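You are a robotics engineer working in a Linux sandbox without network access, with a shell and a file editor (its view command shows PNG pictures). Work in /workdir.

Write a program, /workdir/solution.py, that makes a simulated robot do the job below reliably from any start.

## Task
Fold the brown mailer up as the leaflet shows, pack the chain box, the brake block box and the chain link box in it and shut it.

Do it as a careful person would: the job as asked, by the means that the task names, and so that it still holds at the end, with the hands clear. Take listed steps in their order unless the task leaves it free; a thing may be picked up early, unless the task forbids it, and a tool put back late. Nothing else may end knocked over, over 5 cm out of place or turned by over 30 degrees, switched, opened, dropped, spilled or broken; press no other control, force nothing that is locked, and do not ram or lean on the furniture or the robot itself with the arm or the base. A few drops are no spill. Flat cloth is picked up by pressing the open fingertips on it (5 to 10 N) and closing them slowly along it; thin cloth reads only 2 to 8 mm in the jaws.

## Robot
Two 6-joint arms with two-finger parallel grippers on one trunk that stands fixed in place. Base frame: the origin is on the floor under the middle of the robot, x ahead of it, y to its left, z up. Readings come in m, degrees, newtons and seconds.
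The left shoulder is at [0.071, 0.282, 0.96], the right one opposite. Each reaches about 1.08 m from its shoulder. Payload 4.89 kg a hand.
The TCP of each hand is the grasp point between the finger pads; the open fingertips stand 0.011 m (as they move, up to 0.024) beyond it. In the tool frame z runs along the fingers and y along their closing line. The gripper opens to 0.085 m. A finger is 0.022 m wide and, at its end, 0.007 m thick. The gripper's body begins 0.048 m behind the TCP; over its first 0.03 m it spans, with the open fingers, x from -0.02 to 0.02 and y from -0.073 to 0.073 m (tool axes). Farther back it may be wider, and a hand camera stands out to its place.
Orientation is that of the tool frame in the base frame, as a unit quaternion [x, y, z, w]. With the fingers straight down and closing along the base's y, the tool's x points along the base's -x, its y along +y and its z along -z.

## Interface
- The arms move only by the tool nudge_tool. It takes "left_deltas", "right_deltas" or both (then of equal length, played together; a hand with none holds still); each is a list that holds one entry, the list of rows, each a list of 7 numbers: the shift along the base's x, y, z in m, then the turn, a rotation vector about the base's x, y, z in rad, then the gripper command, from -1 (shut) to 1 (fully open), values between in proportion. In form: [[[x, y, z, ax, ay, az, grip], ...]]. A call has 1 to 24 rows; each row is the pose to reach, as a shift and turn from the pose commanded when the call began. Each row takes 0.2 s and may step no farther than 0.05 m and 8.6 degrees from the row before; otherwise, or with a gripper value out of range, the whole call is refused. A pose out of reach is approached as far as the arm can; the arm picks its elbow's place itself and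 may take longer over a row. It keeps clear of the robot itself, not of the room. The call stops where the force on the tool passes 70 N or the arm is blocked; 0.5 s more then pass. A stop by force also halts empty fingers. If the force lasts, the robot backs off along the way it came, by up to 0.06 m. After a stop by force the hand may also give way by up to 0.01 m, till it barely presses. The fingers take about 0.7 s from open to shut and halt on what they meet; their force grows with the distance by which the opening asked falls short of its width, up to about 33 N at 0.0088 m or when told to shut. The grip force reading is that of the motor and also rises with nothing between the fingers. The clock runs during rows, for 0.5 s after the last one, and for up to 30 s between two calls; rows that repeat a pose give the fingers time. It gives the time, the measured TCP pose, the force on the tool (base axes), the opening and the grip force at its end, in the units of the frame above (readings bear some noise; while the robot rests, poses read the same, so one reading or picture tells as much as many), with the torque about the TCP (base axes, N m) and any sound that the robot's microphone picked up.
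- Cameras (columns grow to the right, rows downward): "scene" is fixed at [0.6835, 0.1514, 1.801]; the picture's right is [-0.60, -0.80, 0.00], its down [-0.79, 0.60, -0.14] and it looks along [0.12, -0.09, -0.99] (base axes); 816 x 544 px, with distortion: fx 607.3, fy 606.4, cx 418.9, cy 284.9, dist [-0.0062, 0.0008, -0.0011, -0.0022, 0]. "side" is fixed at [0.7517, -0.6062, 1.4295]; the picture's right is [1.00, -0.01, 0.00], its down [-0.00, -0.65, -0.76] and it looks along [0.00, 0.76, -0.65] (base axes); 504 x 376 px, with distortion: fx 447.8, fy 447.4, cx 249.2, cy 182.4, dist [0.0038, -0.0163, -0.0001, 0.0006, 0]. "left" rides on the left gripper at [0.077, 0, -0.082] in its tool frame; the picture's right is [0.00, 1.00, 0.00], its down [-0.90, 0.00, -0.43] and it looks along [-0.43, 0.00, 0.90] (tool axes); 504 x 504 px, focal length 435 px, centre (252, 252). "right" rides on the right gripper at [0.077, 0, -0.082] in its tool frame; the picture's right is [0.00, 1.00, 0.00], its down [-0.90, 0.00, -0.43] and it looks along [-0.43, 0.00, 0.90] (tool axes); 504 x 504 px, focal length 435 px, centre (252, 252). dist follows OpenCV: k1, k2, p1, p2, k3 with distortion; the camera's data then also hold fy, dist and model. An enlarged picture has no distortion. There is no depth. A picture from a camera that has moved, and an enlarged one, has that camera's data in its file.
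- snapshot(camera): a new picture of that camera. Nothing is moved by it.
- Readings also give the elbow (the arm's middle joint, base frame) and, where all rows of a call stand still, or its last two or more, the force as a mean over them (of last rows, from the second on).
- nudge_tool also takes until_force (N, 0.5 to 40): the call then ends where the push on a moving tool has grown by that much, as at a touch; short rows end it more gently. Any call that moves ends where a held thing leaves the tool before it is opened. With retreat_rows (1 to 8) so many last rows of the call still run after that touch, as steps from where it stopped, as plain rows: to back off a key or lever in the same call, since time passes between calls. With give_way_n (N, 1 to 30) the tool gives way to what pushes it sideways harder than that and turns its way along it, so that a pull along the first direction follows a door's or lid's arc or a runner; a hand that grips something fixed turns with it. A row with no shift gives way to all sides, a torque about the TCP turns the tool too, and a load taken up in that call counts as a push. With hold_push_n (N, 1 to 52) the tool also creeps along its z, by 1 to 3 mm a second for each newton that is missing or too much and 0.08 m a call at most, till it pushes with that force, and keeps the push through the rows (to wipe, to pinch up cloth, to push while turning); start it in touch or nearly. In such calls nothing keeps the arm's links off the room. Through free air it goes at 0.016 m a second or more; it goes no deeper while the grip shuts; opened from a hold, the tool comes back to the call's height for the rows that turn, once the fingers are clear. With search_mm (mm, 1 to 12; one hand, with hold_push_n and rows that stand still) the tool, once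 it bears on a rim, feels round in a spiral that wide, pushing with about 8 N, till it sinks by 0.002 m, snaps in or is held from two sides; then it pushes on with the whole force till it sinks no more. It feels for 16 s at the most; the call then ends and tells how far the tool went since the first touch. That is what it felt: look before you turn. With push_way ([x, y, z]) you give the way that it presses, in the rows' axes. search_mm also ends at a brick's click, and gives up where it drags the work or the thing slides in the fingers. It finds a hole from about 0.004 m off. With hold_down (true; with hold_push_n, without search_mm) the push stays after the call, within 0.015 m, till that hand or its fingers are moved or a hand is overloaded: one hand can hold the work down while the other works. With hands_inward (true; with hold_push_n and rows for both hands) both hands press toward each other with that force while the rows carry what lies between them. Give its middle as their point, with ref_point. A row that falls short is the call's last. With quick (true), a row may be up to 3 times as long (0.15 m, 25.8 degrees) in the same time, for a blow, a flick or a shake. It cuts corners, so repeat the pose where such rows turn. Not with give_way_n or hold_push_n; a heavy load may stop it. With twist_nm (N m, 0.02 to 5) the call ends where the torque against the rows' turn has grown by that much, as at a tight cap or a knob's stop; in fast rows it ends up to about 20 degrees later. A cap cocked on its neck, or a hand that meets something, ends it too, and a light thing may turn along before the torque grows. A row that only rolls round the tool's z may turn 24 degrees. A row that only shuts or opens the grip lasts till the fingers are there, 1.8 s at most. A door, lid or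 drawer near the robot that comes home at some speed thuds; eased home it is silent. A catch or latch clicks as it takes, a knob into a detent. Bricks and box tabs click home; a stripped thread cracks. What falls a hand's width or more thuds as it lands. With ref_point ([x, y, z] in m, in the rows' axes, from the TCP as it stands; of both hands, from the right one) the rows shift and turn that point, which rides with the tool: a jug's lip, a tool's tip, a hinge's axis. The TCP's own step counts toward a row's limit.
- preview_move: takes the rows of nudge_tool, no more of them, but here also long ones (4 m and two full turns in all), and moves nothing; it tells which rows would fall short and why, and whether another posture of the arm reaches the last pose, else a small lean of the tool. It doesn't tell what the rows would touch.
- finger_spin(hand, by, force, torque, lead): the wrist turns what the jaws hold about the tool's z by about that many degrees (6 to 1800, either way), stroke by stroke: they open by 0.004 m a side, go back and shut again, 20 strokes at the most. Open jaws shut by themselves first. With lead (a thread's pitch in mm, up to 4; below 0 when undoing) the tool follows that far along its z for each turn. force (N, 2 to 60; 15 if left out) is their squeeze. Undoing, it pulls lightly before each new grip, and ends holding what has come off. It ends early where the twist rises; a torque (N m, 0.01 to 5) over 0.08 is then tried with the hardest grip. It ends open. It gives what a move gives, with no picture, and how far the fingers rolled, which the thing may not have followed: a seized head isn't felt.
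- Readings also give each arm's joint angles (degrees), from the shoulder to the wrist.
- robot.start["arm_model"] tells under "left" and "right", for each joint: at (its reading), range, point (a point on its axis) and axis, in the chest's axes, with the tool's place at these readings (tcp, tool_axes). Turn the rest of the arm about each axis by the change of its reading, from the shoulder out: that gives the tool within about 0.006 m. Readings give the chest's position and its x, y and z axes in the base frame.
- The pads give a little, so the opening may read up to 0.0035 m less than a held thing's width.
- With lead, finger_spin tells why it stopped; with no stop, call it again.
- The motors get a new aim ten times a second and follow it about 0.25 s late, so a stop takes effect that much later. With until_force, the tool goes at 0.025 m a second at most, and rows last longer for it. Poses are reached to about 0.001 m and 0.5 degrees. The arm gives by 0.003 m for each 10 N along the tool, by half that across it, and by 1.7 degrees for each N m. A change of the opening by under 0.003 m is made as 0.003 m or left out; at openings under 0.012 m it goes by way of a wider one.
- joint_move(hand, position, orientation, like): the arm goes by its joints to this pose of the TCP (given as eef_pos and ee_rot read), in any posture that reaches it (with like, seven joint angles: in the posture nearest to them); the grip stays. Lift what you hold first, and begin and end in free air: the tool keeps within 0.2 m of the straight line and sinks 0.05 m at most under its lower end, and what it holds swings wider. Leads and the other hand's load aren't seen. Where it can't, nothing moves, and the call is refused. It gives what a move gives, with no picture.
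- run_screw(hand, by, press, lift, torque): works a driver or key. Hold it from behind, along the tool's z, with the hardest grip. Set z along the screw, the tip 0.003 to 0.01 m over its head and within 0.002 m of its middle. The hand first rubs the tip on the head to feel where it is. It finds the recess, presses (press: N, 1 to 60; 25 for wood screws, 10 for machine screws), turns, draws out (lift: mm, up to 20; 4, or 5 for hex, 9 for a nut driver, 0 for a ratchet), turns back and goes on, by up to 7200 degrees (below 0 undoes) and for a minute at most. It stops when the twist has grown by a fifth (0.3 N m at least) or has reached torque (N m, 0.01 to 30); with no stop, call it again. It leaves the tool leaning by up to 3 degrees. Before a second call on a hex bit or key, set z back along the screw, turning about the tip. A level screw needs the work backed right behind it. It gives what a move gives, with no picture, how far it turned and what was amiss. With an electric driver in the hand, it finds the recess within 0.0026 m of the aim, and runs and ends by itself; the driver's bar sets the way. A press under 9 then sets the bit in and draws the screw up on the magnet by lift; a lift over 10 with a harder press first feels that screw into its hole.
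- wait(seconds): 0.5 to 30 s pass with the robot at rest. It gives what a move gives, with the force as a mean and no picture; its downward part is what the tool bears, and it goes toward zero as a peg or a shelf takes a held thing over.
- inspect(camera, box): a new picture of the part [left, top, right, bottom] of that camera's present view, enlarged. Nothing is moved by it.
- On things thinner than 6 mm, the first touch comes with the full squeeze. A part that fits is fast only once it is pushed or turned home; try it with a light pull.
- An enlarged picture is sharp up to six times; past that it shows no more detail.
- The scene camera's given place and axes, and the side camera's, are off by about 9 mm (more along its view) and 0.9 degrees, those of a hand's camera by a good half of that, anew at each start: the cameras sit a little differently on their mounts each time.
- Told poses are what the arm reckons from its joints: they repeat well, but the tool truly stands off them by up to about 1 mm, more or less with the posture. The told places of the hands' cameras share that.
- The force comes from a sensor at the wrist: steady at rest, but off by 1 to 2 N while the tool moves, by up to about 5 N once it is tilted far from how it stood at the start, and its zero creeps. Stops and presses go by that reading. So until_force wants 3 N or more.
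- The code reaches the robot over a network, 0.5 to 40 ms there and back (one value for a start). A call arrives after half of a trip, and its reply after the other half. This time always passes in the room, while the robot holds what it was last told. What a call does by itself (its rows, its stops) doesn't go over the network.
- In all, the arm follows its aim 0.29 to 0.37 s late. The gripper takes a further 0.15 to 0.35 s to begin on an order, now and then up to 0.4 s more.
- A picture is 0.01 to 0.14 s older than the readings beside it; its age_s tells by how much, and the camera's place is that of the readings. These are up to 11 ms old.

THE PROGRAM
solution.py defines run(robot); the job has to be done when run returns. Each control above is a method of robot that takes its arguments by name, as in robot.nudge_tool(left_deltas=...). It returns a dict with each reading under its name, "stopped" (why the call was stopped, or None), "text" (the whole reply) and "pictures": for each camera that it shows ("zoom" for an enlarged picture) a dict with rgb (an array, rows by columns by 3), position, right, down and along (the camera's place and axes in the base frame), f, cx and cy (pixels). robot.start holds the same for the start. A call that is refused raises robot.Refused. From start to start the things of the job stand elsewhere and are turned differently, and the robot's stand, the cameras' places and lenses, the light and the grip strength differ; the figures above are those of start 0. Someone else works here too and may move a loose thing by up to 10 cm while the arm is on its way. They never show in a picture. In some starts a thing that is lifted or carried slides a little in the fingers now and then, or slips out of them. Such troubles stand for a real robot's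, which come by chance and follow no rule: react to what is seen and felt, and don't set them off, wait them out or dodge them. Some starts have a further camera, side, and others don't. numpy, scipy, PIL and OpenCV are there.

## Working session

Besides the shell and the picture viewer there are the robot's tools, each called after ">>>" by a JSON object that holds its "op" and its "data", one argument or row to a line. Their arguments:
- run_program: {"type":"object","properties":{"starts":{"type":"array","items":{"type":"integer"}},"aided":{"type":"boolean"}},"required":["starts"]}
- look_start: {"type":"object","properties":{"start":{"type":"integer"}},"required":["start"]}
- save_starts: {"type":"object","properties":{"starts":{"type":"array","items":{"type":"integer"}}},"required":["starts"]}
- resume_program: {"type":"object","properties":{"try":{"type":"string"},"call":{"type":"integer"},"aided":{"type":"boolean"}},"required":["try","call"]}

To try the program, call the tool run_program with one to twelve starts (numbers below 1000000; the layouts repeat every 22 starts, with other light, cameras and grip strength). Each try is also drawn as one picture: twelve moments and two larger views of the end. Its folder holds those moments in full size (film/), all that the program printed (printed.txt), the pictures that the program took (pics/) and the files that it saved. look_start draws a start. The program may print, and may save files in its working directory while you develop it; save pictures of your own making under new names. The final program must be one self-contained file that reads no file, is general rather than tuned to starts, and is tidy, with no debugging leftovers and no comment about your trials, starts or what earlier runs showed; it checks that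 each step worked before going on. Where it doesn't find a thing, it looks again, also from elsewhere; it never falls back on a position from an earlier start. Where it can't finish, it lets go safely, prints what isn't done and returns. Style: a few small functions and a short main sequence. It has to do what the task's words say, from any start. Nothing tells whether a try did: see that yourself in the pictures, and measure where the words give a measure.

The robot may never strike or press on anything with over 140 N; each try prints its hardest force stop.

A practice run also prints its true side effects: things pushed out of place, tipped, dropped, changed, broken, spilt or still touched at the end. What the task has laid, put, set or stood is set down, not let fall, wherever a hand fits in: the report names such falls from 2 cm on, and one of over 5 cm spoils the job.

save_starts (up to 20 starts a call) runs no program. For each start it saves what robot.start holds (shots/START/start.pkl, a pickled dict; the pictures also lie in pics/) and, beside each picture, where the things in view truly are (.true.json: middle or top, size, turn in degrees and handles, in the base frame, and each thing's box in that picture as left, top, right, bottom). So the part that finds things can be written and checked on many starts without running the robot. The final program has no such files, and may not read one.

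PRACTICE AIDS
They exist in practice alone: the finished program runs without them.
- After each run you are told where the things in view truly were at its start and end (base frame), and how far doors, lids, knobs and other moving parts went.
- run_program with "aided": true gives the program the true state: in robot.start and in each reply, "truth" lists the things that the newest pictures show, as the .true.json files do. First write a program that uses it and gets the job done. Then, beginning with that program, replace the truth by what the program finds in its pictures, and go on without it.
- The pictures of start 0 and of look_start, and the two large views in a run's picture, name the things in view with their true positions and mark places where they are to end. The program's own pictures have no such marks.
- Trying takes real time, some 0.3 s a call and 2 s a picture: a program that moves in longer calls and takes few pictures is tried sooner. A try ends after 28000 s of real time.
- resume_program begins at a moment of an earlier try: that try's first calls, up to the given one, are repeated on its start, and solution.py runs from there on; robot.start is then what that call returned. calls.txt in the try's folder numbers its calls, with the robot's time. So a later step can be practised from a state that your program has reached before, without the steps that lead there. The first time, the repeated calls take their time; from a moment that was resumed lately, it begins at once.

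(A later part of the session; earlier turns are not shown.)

>>> {"op": "resume_program", "data": {
  "try": "056_start12",
  "call": 199,
  "aided": true
}}

```text
start 12: the program ran to its end; ended at 502 s after 66 calls; force stops 0; side effects: none; picture: runs/058_start12/film.png
truly, at the start (base frame, m): brown mailer middle [0.752, 0.211, 0.741], turned -90.0 degrees; chain box middle [0.687, -0.18, 0.758], turned 104.0 degrees; brown mailer inside top [0.756, 0.211, 0.743], turned -90.0 degrees; brake block box middle [0.772, -0.157, 0.758], turned 99.0 degrees; chain link box middle [0.857, -0.148, 0.757], turned 106.0 degrees; brown mailer left front ear middle [0.661, 0.326, 0.741], turned to -0.0 degrees (shut 90.0, open 0.0); brown mailer front wall middle [0.66, 0.211, 0.741], turned to 0.0 degrees (shut 90.0, open 0.0); brown mailer left outer wall middle [0.752, 0.341, 0.741], turned to -0.0 degrees (shut 90.0, open 0.0); brown mailer left wall top middle [0.752, 0.381, 0.741], turned to 0.0 degrees (shut 90.0, open 0.0); order board middle [0.773, -0.162, 0.744], turned 102.0 degrees; brown mailer left inner wall middle [0.752, 0.42, 0.741], turned to 0.0 degrees (shut 90.0, open 0.0); brown mailer right front ear middle [0.661, 0.096, 0.741], turned to -0.0 degrees (shut 90.0, open 0.0); brown mailer left back ear middle [0.844, 0.327, 0.741], turned to 0.0 degrees (shut 90.0, open 0.0); brown mailer back wall middle [0.846, 0.212, 0.741], turned to -0.0 degrees (shut 90.0, open 0.0); brown mailer right outer wall middle [0.753, 0.081, 0.741], turned to -0.0 degrees (shut 90.0, open 0.0); brown mailer right inner wall middle [0.753, 0.002, 0.741], turned to 0.0 degrees (shut 90.0, open 0.0)
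truly, at the end (base frame, m): brown mailer middle [0.671, 0.256, 0.741], turned -90.0 degrees; chain box middle [0.673, 0.256, 0.752], turned -90.0 degrees; brown mailer inside top [0.675, 0.256, 0.743], turned -90.0 degrees; brake block box middle [0.671, 0.255, 0.77], turned 180.0 degrees; chain link box middle [0.671, 0.256, 0.787], turned 180.0 degrees; brown mailer right lid wing middle [0.698, 0.176, 0.868], turned to 94.1 degrees (shut 90.0, open 0.0); brown mailer right wall top middle [0.671, 0.166, 0.814], turned to 90.5 degrees (shut 90.0, open 0.0); brown mailer front wall middle [0.615, 0.256, 0.778], turned to 89.5 degrees (shut 90.0, open 0.0); brown mailer tuck flap middle [0.692, 0.256, 0.935], turned to 67.5 degrees (shut 90.0, open 0.0); brown mailer right front ear middle [0.64, 0.166, 0.777], turned to 89.5 degrees (shut 90.0, open 0.0); brown mailer right inner wall middle [0.671, 0.17, 0.779], turned to 88.9 degrees (shut 90.0, open 0.0); brown mailer right outer wall middle [0.671, 0.163, 0.778], turned to 89.6 degrees (shut 90.0, open 0.0); brown mailer lid middle [0.725, 0.256, 0.869], turned to 1.6 degrees (shut 90.0, open 0.0); brown mailer left front ear middle [0.64, 0.347, 0.777], turned to 89.5 degrees (shut 90.0, open 0.0); brown mailer back wall middle [0.728, 0.256, 0.778], turned to 90.7 degrees (shut 90.0, open 0.0); brown mailer left wall top middle [0.672, 0.346, 0.814], turned to 91.3 degrees (shut 90.0, open 0.0)
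truly, parts that move: brown mailer left front ear turns from 90 (shut) to 0 (open) degrees: -0 at the start, -0 to 89.8 on the way, 89.5 at the end; brown mailer front wall turns from 90 (shut) to 0 (open) degrees: 0 at the start, 0 to 90.1 on the way, 89.5 at the end; brown mailer left outer wall turns from 90 (shut) to 0 (open) degrees: -0 at the start, -0 to 90.2 on the way, 89.6 at the end; brown mailer left wall top turns from 90 (shut) to 0 (open) degrees: 0 at the start, 0 to 92.8 on the way, 91.3 at the end; brown mailer left inner wall turns from 90 (shut) to 0 (open) degrees: 0 at the start, 0 to 88 on the way, 88 at the end; brown mailer right front ear turns from 90 (shut) to 0 (open) degrees: -0 at the start, -0 to 89.9 on the way, 89.5 at the end; brown mailer left back ear turns from 90 (shut) to 0 (open) degrees: 0 at the start, 0 to 89.8 on the way, 89.5 at the end; brown mailer back wall turns from 90 (shut) to 0 (open) degrees: -0 at the start, -0 to 90.8 on the way, 90.7 at the end
```

```bash
cd /workdir && ./L; ./M
```

```text
== /workdir/runs/058_start12
start@422 L(-24,90,49) F(0,2,12) o9.7 R(-12,-170,109) F(0,0,0) o50.0 M=0,0,2y-1t0 bw=89 fw=90 l=-18 lfe=90 liw=88 llw=-1 low=90 lwt=93 riw=88 rlw=-1 rwt=92
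wing0@427 R(104,-129,101) F(0,0,-2)
wing.5@428 R(67,-126,114) F(1,0,-3) bw=91 rlw=10 row=90
wing1@429 R(43,-104,122) F(1,-2,-3) l=-8 rlw=58
wing2@434 R(56,-39,118) F(-2,1,-1) M=2,1,2y0t0 l=-20 rlw=170 tf=58
wing3@436 bw=89 l=-18 lbe=90 rlw=94
clamp@443 R(-24,-90,51) F(2,1,12) o9.7 M=1,0,2y-1t0 rfe=90 riw=89
   resync left [-2.6  0.9 -0.5]
wing0@450 L(104,128,100) F(3,2,1) M=-1,1,1y0t0 fw=89 lwt=92
wing.5@451 L(67,126,114) F(4,1,1) llw=9
wing1@452 L(42,103,123) F(3,3,-1) M=-1,0,2y0t1 llw=57
wing2@457 L(56,39,118) F(1,1,0) M=1,-1,1y-1t0 l=-20 llw=171 lwt=91
wing3@459 l=-17 llw=95
over@464 l=-15
(-18, 72)@465 l=-14 tf=67
(-16, 85)@467 bw=90 l=-12 tf=81
(-8, 100)@469 L(25,14,183) F(0,-1,1) l=-5 tf=98
(10, 112)@470 L(-2,15,159) F(-3,-1,1) l=12 tf=112
(20, 114)@474 L(-15,15,146) F(-2,1,0) M=1,0,1y-2t0 l=17 rwt=91 tf=115
(30, 114)@476 L(-27,15,132) F(-2,0,-4) l=1 llw=94 tf=68
(40, 114)@477 L(-35,15,116) F(-2,1,-3)
(50, 114)@479 L(-41,15,99) F(-2,1,-3)
(60, 114)@480 L(-45,15,82) F(-2,1,-3)
on@483 R(-18,-30,124) F(0,-1,2) M=3,44,1y0t0 l=12 rlw=106 tf=92
off@484 R(-18,-30,124) F(0,-1,1) rlw=105
70@485 R(-25,-30,112) F(-1,-1,2) M=3,45,1y0t0 bw=91 l=15 rlw=104 tf=99
80@487 R(-30,-29,96) F(-1,0,3) fw=90 l=19 rlw=101 tf=110
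86@488 R(-31,-29,85) F(-1,0,-1) l=2 rlw=94 rwt=90 tf=68
90@489 R(-32,-30,78) F(-1,0,0)
press@491 R(-31,-28,74) F(-1,3,9)
rel@492 R(-32,-30,129) F(0,0,-1) M=2,44,1y0t0
rel@502 R(-32,-30,129) F(0,0,-1)
```

View /workdir/tmp/m.jpg

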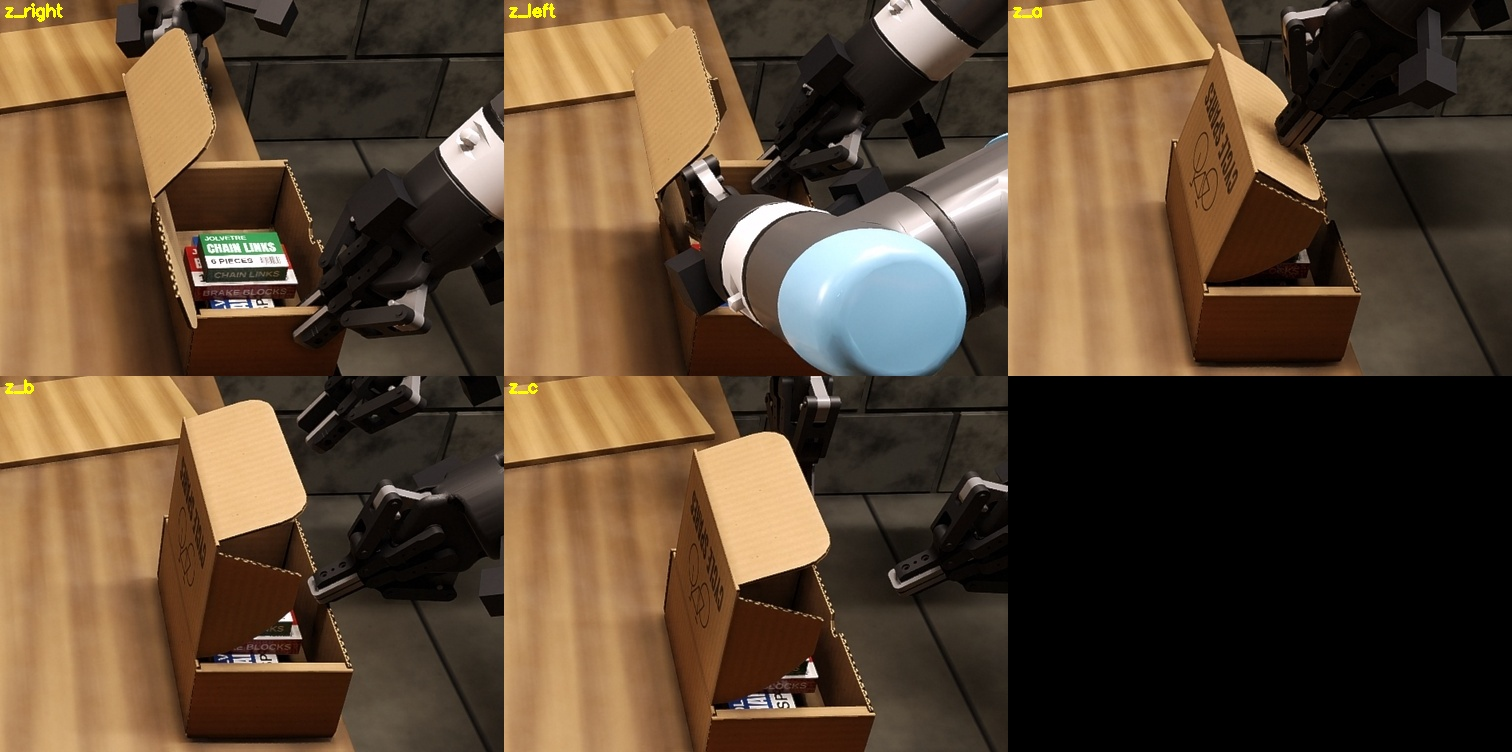

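```bash
cd /workdir && cat lib.py && cat mk.sh L M && cat exp.py
```

```text
import numpy as np, cv2, time, re
class Stuck(Exception): pass
from scipy.spatial.transform import Rotation as Rot
HANDS=('left','right')
def unit(v):
    v=np.array(v,float); return v/np.linalg.norm(v)
def sin(a): return np.sin(np.radians(a))
def cos(a): return np.cos(np.radians(a))
def aim(z,cam):
    z=unit(z); y=unit(np.cross(z,cam)); return Rot.from_matrix(np.c_[np.cross(y,z),y,z])
def turn(axis,deg): return Rot.from_rotvec(unit(axis)*np.radians(deg))
def reach(gap): return np.interp(gap,[0,15,25,40,55,70,85],[24,24.2,24,22.7,20.4,16.7,11])
class Rig:
    def __init__(s,robot):
        s.robot=robot; s.last=robot.start
        s.origin=np.array([0,0,740.]); s.frame=Rot.identity()
        s.pos={};s.rot={};s.gap={}
        for h in HANDS:
            s.sync(h); s.gap[h]=min(85,s.last[h+'_opening']*1000)
            if s.gap[h]<5 or s.last[h+'_grip_force']>12: s.gap[h]=0
    def sync(s,h):
        f=np.array(s.last[h+'_ft_force']); R=s.rot[h]=Rot.from_quat(s.last[h+'_ee_rot'])
        give=R.apply(R.inv().apply(f)*[.29,.29,.5])*(np.linalg.norm(f)>4)
        s.pos[h]=np.array(s.last[h+'_eef_pos'])*1000-give
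    def tip(s,h):
        r=s.frame.inv()*s.rot[h]
        return s.frame.inv().apply(s.pos[h]-s.origin)+r.apply([0,0,reach(s.gap[h])]),r,s.gap[h]
    def real(s,h):
        r=s.frame.inv()*Rot.from_quat(s.last[h+'_ee_rot'])
        return s.frame.inv().apply(np.array(s.last[h+'_eef_pos'])*1000-s.origin)+r.apply([0,0,reach(s.last[h+'_opening']*1000)])
    def force(s,h): return s.frame.inv().apply(s.last[h+'_ft_force'])
    def tcp(s,p,r,gap):
        return s.origin+s.frame.apply(np.array(p,float)-r.apply([0,0,reach(gap)])),s.frame*r
    def move(s,speed=150,spin=40,**kw):
        paths={h:kw.pop(h) for h in HANDS if h in kw}
        paths={h:(w if isinstance(w,list) else [w]) for h,w in paths.items()}
        rows={h:[] for h in paths}; cur={h:s.tip(h) for h in paths}
        for i in range(max(map(len,paths.values()))):
            nxt={}
            for h,w in paths.items():
                t=tuple(w[min(i,len(w)-1)])+(None,None)
                nxt[h]=[cur[h][k] if t[k] is None else t[k] for k in range(3)]; nxt[h][0]=np.array(nxt[h][0],float)
            n=int(np.ceil(max(max(np.linalg.norm(nxt[h][0]-cur[h][0])/(speed*.2),np.degrees((nxt[h][1]*cur[h][1].inv()).magnitude())/(spin*.2),1) for h in paths)-1e-6))
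            for h in paths:
                (p,r,g),(P,R,G)=cur[h],nxt[h]; w=(R*r.inv()).as_rotvec()
                for t in np.arange(1,n+1)/n:
                    gg=g+(G-g)*t
                    rows[h].append((*s.tcp(p+(P-p)*t,Rot.from_rotvec(w*t)*r,gg),gg))
            cur=nxt
        total=len(next(iter(rows.values()))); a=0; again=0
        while a<total:
            args={h+'_deltas':[[[*map(float,(p-s.pos[h])/1000),*map(float,(r*s.rot[h].inv()).as_rotvec()),float(np.clip(g/42.5-1,-1,1))] for p,r,g in w[a:a+24]]] for h,w in rows.items()}
            s.last=s.robot.nudge_tool(**args,**kw)
            for h,w in rows.items(): s.pos[h],s.rot[h],s.gap[h]=w[a:a+24][-1]
            extra=[l for l in s.last['text'].split('\n') if not l.startswith(('left_','right_','chest','time','stops so')) and 'joints allow' not in l and 'as much as was asked' not in l]
            if extra: say('   >>',extra)
            if s.last['stopped'] or 'out of reach' in s.last['text']:
                for h in rows: s.sync(h)
                if 'held thing' in s.last['text'] and again<5:
                    a+=int(re.search(r'in row (\d+)',s.last['text'])[1])-1; again+=1; continue
                if 'as much as was asked' in s.last['text']: return False
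                raise Stuck(s.last['stopped'] or 'out of reach')
            a+=24
        for h in rows:
            free=np.linalg.norm(s.last[h+'_ft_force'])<4
            if 'hold_push_n' in kw or free and np.linalg.norm(np.array(s.last[h+'_eef_pos'])*1000-s.pos[h])>2.2:
                if free: say('   resync',h,np.array(s.last[h+'_eef_pos'])*1000-s.pos[h])
                s.sync(h)
        return True
    def jump(s,h,p,r,**kw):
        P,R=s.tcp(p,r,s.gap[h])
        s.last=s.robot.joint_move(hand=h,position=list(P/1000),orientation=list(R.as_quat()),**kw)
        s.pos[h],s.rot[h]=P,R
# ---- dev
np.set_printoptions(precision=1,suppress=True,linewidth=200)
def true_frame(g,truth=None):
    T={t['name']:t for t in truth or g.last['truth']}; m=T['brown mailer']
    g.origin=np.array([*m['centre'][:2],.74])*1000; g.frame=turn([0,0,1],m['yaw']+90)
def log(g,tag='',hands=HANDS,snap=None):
    r=g.robot.snapshot(camera=snap) if snap else g.last
    o=f"{tag}@{g.last['time']:.0f}"
    f=lambda v:','.join(f'{round(x)}' for x in v)
    for h in HANDS:
        if h in hands and g.real(h)[2]<200: o+=f" {h[0].upper()}({f(g.real(h))}) F({f(g.force(h))})"+(f" o{g.last[h+'_opening']*1000:.1f}" if g.last[h+'_opening']>.0005 else '')
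    n={}
    for t in r.get('truth',[]):
        if 'now' in t: n[''.join(w[0] for w in t['name'].split()[2:])]=str(round(t['now']))
        elif t['name']=='brown mailer': n['M']="%.0f,%.0f,%.0f"%tuple(np.round(g.frame.inv().apply(np.array(t['centre'])*1000-g.origin))+0)+f"y{t['yaw']+90:.0f}t{t['tilt']}"
    say(o,*[f'{k}={v}' for k,v in sorted(n.items()) if STATE.get(k,'0')!=v]); STATE.update(n)
STATE={}
def zoom(g,name,p=(0,0,40),size=330,cam='side'):
    c=CAMS.get(cam) or g.robot.snapshot(camera=cam)['pictures'][cam]; CAMS[cam]=c
    d=(g.origin+g.frame.apply(p))/1000-c['position']; z=d@c['along']
    u,v=c['cx']+c['f']*(d@c['right'])/z,c['cy']+c['f']*(d@c['down'])/z; w=c['f']*size/2000/z
    H,W=c['rgb'].shape[:2]
    r=g.robot.inspect(camera=cam,box=[int(max(0,u-w)),int(max(0,v-w*H/W)),int(min(W,u+w)),int(min(H,v+w*H/W))])
    cv2.imwrite(f'z_{name}.jpg',r['pictures']['zoom']['rgb'][...,::-1]); return r
CAMS={}
def say(*a):
    with open('log.txt','a') as f: print(*a,file=f)
def run(robot):
    g=Rig(robot); g.last=robot.wait(seconds=.5); true_frame(g); log(g,'start')
    try: main(g)
    except Stuck as e: log(g,f'STUCK {e}')
cat lib.py ops.py ${1:-exp.py} > solution.py
#!/bin/sh
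# show log(s) of the last N runs
for d in $(ls -d /workdir/runs/* | sort -V | tail -${1:-1}); do echo "== $d"; cat $d/log.txt; done
#!/usr/bin/env python3
# montage of z_*.jpg of the last run (or given files) -> tmp/m.jpg
import sys,glob,cv2,numpy as np,os
fs=sys.argv[1:] or sorted(glob.glob(sorted(glob.glob('/workdir/runs/*'))[-1]+'/z_*.jpg'),key=os.path.getmtime)
ims=[cv2.imread(f) for f in fs]; W=504
ims=[cv2.resize(i,(W,int(i.shape[0]*W/i.shape[1]))) for i in ims]; H=max(i.shape[0] for i in ims)
ims=[np.pad(i,((0,H-i.shape[0]),(0,0),(0,0))) for i in ims]
for i,f in zip(ims,fs): cv2.putText(i,os.path.basename(f)[:-4],(4,16),0,.55,(0,255,255),2)
n=min(3,len(ims)) if len(ims)!=4 else 2
while len(ims)%n: ims.append(ims[0]*0)
cv2.imwrite('/workdir/tmp/m.jpg',np.vstack([np.hstack(ims[i:i+n]) for i in range(0,len(ims),n)]))
def main(g):
    press(g,'left',12,3,hold_down=True)
    wing(g,'right'); clamp(g,'right'); unclamp(g,'left'); wing(g,'left'); shut(g,'left')
```

```bash
cd /workdir && cat ops.py; ls; ls runs 2>/dev/null | tail
```

```text
DOWN=aim([0,0,-1],[-1,0,0])
SIDE={'left':1,'right':-1}
OTHER={'left':'right','right':'left'}
def V(*a): return np.array(a,float)
def leaning(hand,side,ahead=0):
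    "tool pointing down, toward the other hand by side and away from the robot by ahead degrees"
    return turn([0,1,0],-ahead)*turn([1,0,0],-SIDE[hand]*side)*DOWN
def edgewise(hand,side=0): return turn([1,0,0],-SIDE[hand]*side)*aim([0,0,-1],[0,-SIDE[hand],0])
def go(g,h,*w,**kw): return g.move(**{h:list(w)},**kw)
def dwell(g,seconds): g.last=g.robot.wait(seconds=seconds)
def hold(g,h,xy,R,force=30):
    go(g,h,((*xy,45),R,0),((*xy,13),))
    go(g,h,*[(None,)]*7,hold_push_n=force,push_way=[0,0,-1],hold_down=True)
    f=g.force(h)*[.3,.3,0]
    go(g,h,*[(g.tip(h)[0]+f,)]*3,hold_push_n=force,push_way=[0,0,-1],hold_down=True)
def release(g,h,up=30):
    go(g,h,(g.tip(h)[0]+[0,0,up],)); g.sync(h)
def drag(g,h,path,force=12,gap=85):
    "path: (x,y,yaw) poses of the mailer in the base frame"
    go(g,h,((0,0,150),DOWN,gap),((0,0,8),))
    go(g,h,*[(None,)]*4,hold_push_n=force)
    z=g.tip(h)[0][2]
    go(g,h,*[(g.frame.inv().apply(V(x,y,g.origin[2]+z)-g.origin),g.frame.inv()*turn([0,0,1],a)*DOWN) for x,y,a in path],hold_push_n=force,speed=80,spin=25)
    g.sync(h); release(g,h,30); true_frame(g); log(g,f'dragged {g.origin}')
def back_wall(g):
    RH=aim([1,.35,-1.1],[-1,0,0]); RP=leaning('right',25,10); RL=leaning('left',56)
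    g.move(left=[((100,150,120),DOWN,0),((255,150,50),RL),((255,115,12),)],right=[(g.tip('right')[0],RP,0),((-112,-30,60),),((-112,-30,12),)])
    go(g,'right',((-111,-30,-11),),speed=20); log(g,'rock',())
    go(g,'left',((255,60,12),))
    go(g,'right',((-112,-30,15),),speed=30); go(g,'right',((-60,-10,60),RH)); log(g,'off',())
    hold(g,'right',(-27,0),RH); log(g,'hold')
    def Q(a,r=198): return (V(56.5+r*cos(a)+12.5*sin(min(a,90)),60,max(12,1.5+r*sin(a)-np.interp(a,[0,90,130],[25,25,0]))),)
    for A in ((10,20,30,40),(50,60,70,80,90),(100,110,120,130,136)):
        go(g,'left',*[Q(a) for a in A]); log(g,f'Q{A[-1]}','left')
    go(g,'left',*[Q(a) for a in range(130,45,-10)],(Q(50)[0]+[0,160,0],)); log(g,'rel')
def front_wall(g):
    release(g,'right'); RH=leaning('right',35,5)
    g.move(left=[((-50,230,150),DOWN,0),((-150,45,60),)],right=[((-20,-10,50),),((20,-20,50),RH)])
    hold(g,'right',(25,-20),RH); true_frame(g); log(g,'hold','right')
    def P(a,r=55):
        R=leaning('left',0,np.interp(a,[40,100],[35,0]))
        return (V(-56.5-r*cos(a)-1.5*sin(a),45,1.5+r*sin(a)-1.5*cos(a))+R.apply([11,0,0]),R)
    go(g,'left',P(10,82),P(-9,82),P(-10,70)); log(g,'under','left')
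    go(g,'left',*[P(a,np.interp(a,[0,40],[64,55])) for a in range(1,142,10)]); dwell(g,10); log(g,'141','left')
    go(g,'left',*[P(a) for a in (120,100,80,65)],P(60,95)); log(g,'rel',())
def ear(g,h,e):
    "e=-1 front, +1 back"
    s=SIDE[h]
    P=lambda x,y,az=0,z=18:(V(e*x,s*y,z),turn([0,0,1],s*e*az)*leaning(h,56),0)
    go(g,h,P(95,185,0,40),P(95,126))
    go(g,h,P(62,126),P(42,120),P(28,106,10),P(22,88,15),P(22,70,18),P(28,55,18),P(38,46,18),speed=80); dwell(g,1.5); log(g,'ear2',h)
    go(g,h,P(28,55,18),P(22,70,18),P(24,120,10),P(30,185,0,40)); log(g,'ear3',())
def lift_edge(g,h,edge,way,hinge,axis,angle,R,bite=2.5,force=6,off=(0,0,0)):
    way=unit([*way,0]); p=V(*edge,0)-way*16+off
    go(g,h,(p+[0,0,40],R,0),(p+[0,0,5],))
    go(g,h,(p-[0,0,4],),until_force=3,speed=10)
    p[2]=g.real(h)[2]+.4
    go(g,h,(p+way*2,))
    go(g,h,*[(None,)]*6,hold_push_n=force,push_way=list(g.frame.apply(way))); log(g,'edge',h); g.sync(h)
    p=g.tip(h)[0]; c=V(*edge,0)-hinge
    return lambda a: (p-c+turn(axis,a).apply(c+way*bite*min(1,a/6)),)
def prop(g,h):
    s=SIDE[h]; R=leaning(h,20)
    P=lambda x,y,z:(V(x,s*y,z),R,0)
    go(g,h,P(-110,260,110),P(-110,65,55),P(-70,65,55)); log(g,'prop',h)
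    go(g,h,P(-110,65,55),P(-110,260,90)); log(g,'propped',())
def grip_ear(g,h,wall=60):
    s=SIDE[h]; H=V(56.5,0,1.5)
    def P(a,up=0,gap=0):
        T=turn([0,1,0],90-a); R=leaning(h,0,14)
        return (H+T.apply(V(-24,s*90,9)-R.apply([0,0,up])),T*R,gap)
    go(g,h,P(wall,85,30),P(wall,30,30),P(wall,30,12),P(wall,30,12),P(wall,0,12)); go(g,h,P(wall),(None,),(None,)); log(g,'grip',h)
    go(g,h,*[P(a,-1) for a in np.linspace(wall,92,5)])
    go(g,h,*[(None,)]*7,hold_push_n=25,push_way=[0,0,-1],hold_down=True); log(g,'held',h); true_frame(g)
def side_raise(g,h):
    s=SIDE[h]; X=-15
    def P(a,gap=0,up=0):
        R=leaning(h,10-a*.6,8)
        return (V(X,s*(93.3+80*cos(a)),1.5+80*sin(a))-turn([1,0,0],-s*(10-a*.6)).apply([0,0,-45-up]),R,gap)
    go(g,h,((X,s*190,100),leaning(h,10,8),40),P(0,40)); go(g,h,P(0),(None,),(None,)); log(g,'pinch',h)
    for Q in ((5,10,20),(30,40),(50,)):
        go(g,h,*[P(a) for a in Q],speed=60); log(g,f'r{Q[-1]}',h)
    dwell(g,3)
    go(g,h,P(40),P(30)); go(g,h,P(30,30),(None,),P(30,30,50)); log(g,'rel',h)
def side_roll(g,h):
    s=SIDE[h]; X=-8
    def P(y,z,lean=45,gap=58):
        R=leaning(h,lean,10)
        return (V(X,s*y,z)-R.apply([0,s*gap/2,0]),R,gap)
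    go(g,h,P(240,120,20),P(225,35,55,70),P(160,28,55,70)); log(g,'a',h)
    go(g,h,P(140,45,55,70)); log(g,'a',h)
    go(g,h,P(118,57,52,66),P(96,58)); log(g,'b',h)
    go(g,h,P(96,56,30),P(96,53,15,56),P(96,50,0,50)); log(g,'c',h)
    for G in (35,22,14,10,6):
        go(g,h,P(95.5 if G>10 else 90+G/2,46,0,G),(None,),speed=40); log(g,f'g{G}',h)
def bend(g,h,top=160):
    s=SIDE[h]; way=V(0,-s,0); R=edgewise(h)
    go(g,h,((0,s*258,70),),((0,s*258,60),R,0))
    arc=lift_edge(g,h,(0,s*242),way[:2],V(0,s*171,1.5),[s,0,0],40,R,bite=2.5,force=5)
    p=g.tip(h)[0]; off=V(0,p[1]-s*253,p[2])
    go(g,h,*[arc(a) for a in (1.5,3,5,8,12,16,20,25,30,36,42,48,54,60,68,76)]); log(g,'S76',h)
    A=lambda a,r:(off+V(0,s*(184+r*cos(a)+1.5*sin(a)),2.5+r*sin(a)-1.5*cos(a)),)
    go(g,h,A(86,62),A(95,54),*[A(a,52) for a in np.linspace(105,top,6)],speed=60); log(g,'over',h); dwell(g,8); log(g,'over',h)
    go(g,h,A(130,52),A(100,52),A(70,55),A(60,100)); log(g,'out',())
def press(g,h,force,rows=5,gap=None,**kw):
    go(g,h,*[(None,None,gap)]*rows,hold_push_n=force,push_way=[0,0,-1],**kw)
def lock(g,h,helper=None):
    s=SIDE[h]; R=leaning(h,0,15)
    go(g,h,(None,None,15),(None,),((-5,s*89,46),R),((0,s*88.5,14),),speed=60); log(g,'deep',h)
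    go(g,h,((0,s*90,13),R,0),(None,),(None,),(None,)); log(g,'close',h)
    if helper:
        p=g.real(helper); Y=-s*60
        go(g,helper,(p+[0,0,2],),(None,None,14),(None,),(p+[-20,0,82],),((-90,Y,90),),((-88,Y,55),),*[((x,Y,55),) for x in (-78,-72,-68,-65)],speed=240); log(g,'push')
    for F in (30,40,50):
        press(g,h,F); log(g,f'F{F}',h)
    press(g,h,45,8,20); log(g,f'open',h)
    go(g,h,((0,s*90,46),)); log(g,'up',h,snap='scene')
def U(a): return V(-sin(a),0,cos(a))
HINGE=V(57.5,0,74.6)
def tuck(g,h):
    s=SIDE[h]
    def P(lid,flap,r=32,gap=0):
        return (HINGE+108.4*U(lid)+r*U(lid+flap)+[0,s*30,0],aim(-U(lid+flap),[0,s,0]),gap)
    go(g,h,((-30,s*110,200),),P(0,0,100,60),P(0,0,32,60)); go(g,h,P(0,0),(None,),(None,),(None,)); log(g,'pinch',h)
    for Q in ((.1,.2,.3),(.4,.5,.6),(.7,.8,.9,1)):
        go(g,h,*[P(-38*t,108*t) for t in Q]); log(g,'tuck',h)
    dwell(g,6); zoom(g,'a',(0,0,120),500)
    go(g,h,P(-30,85),P(-22,65)); go(g,h,P(-22,65,32,40),(None,),P(-22,65,100,40)); log(g,'rel',h,'scene')
def wing(g,h,lid=-20):
    s=SIDE[h]; T=turn([0,1,0],-lid)
    P=lambda w,y,az=0,u=40:(HINGE+T.apply(V(-w,s*y,u)),T*turn([0,0,1],s*az)*leaning(h,62),0)
    go(g,h,P(40,200,0,70),P(-35,185),P(-35,129)); log(g,'wing0',h)
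    go(g,h,P(-10,129),P(5,126)); log(g,'wing.5',h,'scene'); go(g,h,P(19,118),P(31,103,10)); log(g,'wing1',h)
    go(g,h,P(35,82,15),P(35,63,18),P(28,48,18),P(16,39,18),speed=80); dwell(g,1.5); log(g,'wing2',h); zoom(g,h,(0,0,120),400)
    go(g,h,P(28,48,18),P(35,63,18),P(33,114,10),P(40,200,0,70)); log(g,'wing3',(),'scene')
def clamp(g,h,X=-25,ahead=35):
    s=SIDE[h]; R=leaning(h,0,ahead)
    go(g,h,((X-45,s*130,120),R,30),((X-35,s*90,100),),((X,s*90,50),)); go(g,h,(None,None,0),(None,),(None,)); press(g,h,12,hold_down=True); log(g,'clamp',h); true_frame(g)
def unclamp(g,h):
    p=g.real(h); go(g,h,(p,),(None,None,24),(None,),(p+[-35,0,55],),(p+[-45,SIDE[h]*50,75],))
GOODS={'chain box':(115,52,18),'brake block box':(85,48,18),'chain link box':(66,42,17)}
def where(g,name):
    t={t['name']:t for t in g.robot.snapshot(camera='scene')['truth']}.get(name)
    if t: return g.frame.inv().apply(np.array(t['centre'])*1000-g.origin),t['yaw']-g.frame.as_rotvec(degrees=True)[2],t['tilt']
def pack(g,name,to,yaw,low=5):
    h='right'; L,W,H=GOODS[name]; c,a,_=where(g,name); a=(a+90)%180-90
    R=turn([0,0,1],a)*DOWN; p=c+[0,0,low-H/2]
    go(g,h,(p+[0,0,90],R,W+22),(p+[0,0,25],)); go(g,h,(p,),speed=60); dwell(g,.5); f=g.force(h)
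    go(g,h,(None,None,W-4),(None,),(None,)); go(g,h,(p+[0,0,90],)); dwell(g,.5); log(g,f'lift {g.force(h)-f} {g.last["right_grip_force"]}',h)
    R=turn([0,0,1],yaw)*DOWN
    go(g,h,((-12,-170,110),R),((-8,to[1],110),),((*to[:2],to[2]+low+30),))
    go(g,h,((*to[:2],to[2]+low-2),),until_force=3,speed=15); log(g,'down')
    zoom(g,name[:8],(0,0,60),300)
    go(g,h,(g.real(h),None,W+8),(None,),(None,)); log(g,'open',h)
    go(g,h,((-8,to[1],110),),((-12,-170,110),)); say(where(g,name))
def shut(g,h):
    s=SIDE[h]; o=OTHER[h]
    def P(lid,flap,off=0,d=48):
        a=lid+flap; n=U(a-90); lean=np.interp(a,[46,90,175],[0,10,55]); R=aim(-U(lean),[0,s,0])
        return (HINGE+108.4*U(lid)+d*U(a)+n*(1.5+off+5*abs(sin(a-90-lean)))+[0,s*15,0],R,0)
    go(g,h,((20,s*150,270),),P(-17,63,35),P(-17,63,4)); log(g,'over',h,'scene')
    for q in ((-18,72),(-16,85),(-8,100),(10,112)):
        go(g,h,P(*q),speed=50); log(g,f'{q}',h,'scene')
    unclamp(g,o); zoom(g,'a',(0,0,100),400)
    for q in ((20,114),(30,114),(40,114),(50,114),(60,114)):
        go(g,h,P(*q),speed=50); log(g,f'{q}',h,'scene')
    zoom(g,'b',(0,0,100),400)
    Q=lambda a,off=0:(HINGE+88*U(a)+U(a-90)*(3+off+11*cos(a))+[0,-s*30,0],leaning(o,30),0)
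    go(g,o,((20,-s*150,170),leaning(o,30),0),Q(55,25),Q(62)); log(g,'on',o)
    go(g,h,P(60,114,60)); log(g,'off',o,'scene')
    for a in (70,80,86,90):
        go(g,o,Q(a),speed=40); log(g,f'{a}',o,'scene')
    press(g,o,10); log(g,'press',o,'scene'); release(g,o,60); log(g,'rel',o,'scene'); dwell(g,10); log(g,'rel',o,'scene')
    zoom(g,'c',(0,0,100),400)
L
M
exp.py
lib.py
mk.sh
old_preset.py
ops.py
pics
rect.py
runs
shots
solution.py
start0
tmp
truth.py
049_start12
050_start12
051_start12
052_start12
053_start12
054_start12
055_start12
056_start12
057_start12
058_start12
```

```bash
cd /workdir && ./L; cat runs/058_start12/calls.txt | tail -60 | cut -c1-150; ./M
```

```text
== /workdir/runs/058_start12
start@422 L(-24,90,49) F(0,2,12) o9.7 R(-12,-170,109) F(0,0,0) o50.0 M=0,0,2y-1t0 bw=89 fw=90 l=-18 lfe=90 liw=88 llw=-1 low=90 lwt=93 riw=88 rlw=-1 rwt=92
wing0@427 R(104,-129,101) F(0,0,-2)
wing.5@428 R(67,-126,114) F(1,0,-3) bw=91 rlw=10 row=90
wing1@429 R(43,-104,122) F(1,-2,-3) l=-8 rlw=58
wing2@434 R(56,-39,118) F(-2,1,-1) M=2,1,2y0t0 l=-20 rlw=170 tf=58
wing3@436 bw=89 l=-18 lbe=90 rlw=94
clamp@443 R(-24,-90,51) F(2,1,12) o9.7 M=1,0,2y-1t0 rfe=90 riw=89
   resync left [-2.6  0.9 -0.5]
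wing0@450 L(104,128,100) F(3,2,1) M=-1,1,1y0t0 fw=89 lwt=92
wing.5@451 L(67,126,114) F(4,1,1) llw=9
wing1@452 L(42,103,123) F(3,3,-1) M=-1,0,2y0t1 llw=57
wing2@457 L(56,39,118) F(1,1,0) M=1,-1,1y-1t0 l=-20 llw=171 lwt=91
wing3@459 l=-17 llw=95
over@464 l=-15
(-18, 72)@465 l=-14 tf=67
(-16, 85)@467 bw=90 l=-12 tf=81
(-8, 100)@469 L(25,14,183) F(0,-1,1) l=-5 tf=98
(10, 112)@470 L(-2,15,159) F(-3,-1,1) l=12 tf=112
(20, 114)@474 L(-15,15,146) F(-2,1,0) M=1,0,1y-2t0 l=17 rwt=91 tf=115
(30, 114)@476 L(-27,15,132) F(-2,0,-4) l=1 llw=94 tf=68
(40, 114)@477 L(-35,15,116) F(-2,1,-3)
(50, 114)@479 L(-41,15,99) F(-2,1,-3)
(60, 114)@480 L(-45,15,82) F(-2,1,-3)
on@483 R(-18,-30,124) F(0,-1,2) M=3,44,1y0t0 l=12 rlw=106 tf=92
off@484 R(-18,-30,124) F(0,-1,1) rlw=105
70@485 R(-25,-30,112) F(-1,-1,2) M=3,45,1y0t0 bw=91 l=15 rlw=104 tf=99
80@487 R(-30,-29,96) F(-1,0,3) fw=90 l=19 rlw=101 tf=110
86@488 R(-31,-29,85) F(-1,0,-1) l=2 rlw=94 rwt=90 tf=68
90@489 R(-32,-30,78) F(-1,0,0)
press@491 R(-31,-28,74) F(-1,3,9)
rel@492 R(-32,-30,129) F(0,0,-1) M=2,44,1y0t0
rel@502 R(-32,-30,129) F(0,0,-1)
206 431.6 s nudge_tool
207 433.6 s wait
208 433.6 s snapshot
209 433.7 s inspect
210 436.0 s nudge_tool
211 436.0 s snapshot
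212 439.9 s nudge_tool
213 441.6 s nudge_tool
214 443.4 s nudge_tool
215 446.1 s nudge_tool
216 450.0 s nudge_tool
217 451.1 s nudge_tool
218 451.1 s snapshot
219 452.4 s nudge_tool
220 454.6 s nudge_tool
221 456.6 s wait
222 456.6 s inspect
223 458.9 s nudge_tool
224 458.9 s snapshot
225 464.1 s nudge_tool
226 464.1 s snapshot
227 465.2 s nudge_tool
228 465.3 s snapshot
229 467.3 s nudge_tool
230 467.4 s snapshot
231 468.7 s nudge_tool
232 468.7 s snapshot
233 470.2 s nudge_tool
234 470.3 s snapshot
235 473.0 s nudge_tool
236 473.0 s inspect
237 474.1 s nudge_tool
238 474.2 s snapshot
239 476.2 s nudge_tool
240 476.3 s snapshot
241 477.4 s nudge_tool
242 477.4 s snapshot
243 478.6 s nudge_tool
244 478.6 s snapshot
245 479.7 s nudge_tool
246 479.8 s snapshot
247 479.8 s inspect
248 483.1 s nudge_tool
249 484.2 s nudge_tool
250 484.3 s snapshot
251 485.4 s nudge_tool
252 485.4 s snapshot
253 486.7 s nudge_tool
254 486.8 s snapshot
255 487.9 s nudge_tool
256 487.9 s snapshot
257 488.9 s nudge_tool
258 488.9 s snapshot
259 490.6 s nudge_tool
260 490.6 s snapshot
261 491.8 s nudge_tool
262 491.8 s snapshot
263 502.3 s wait
264 502.4 s snapshot
265 502.4 s inspect
```

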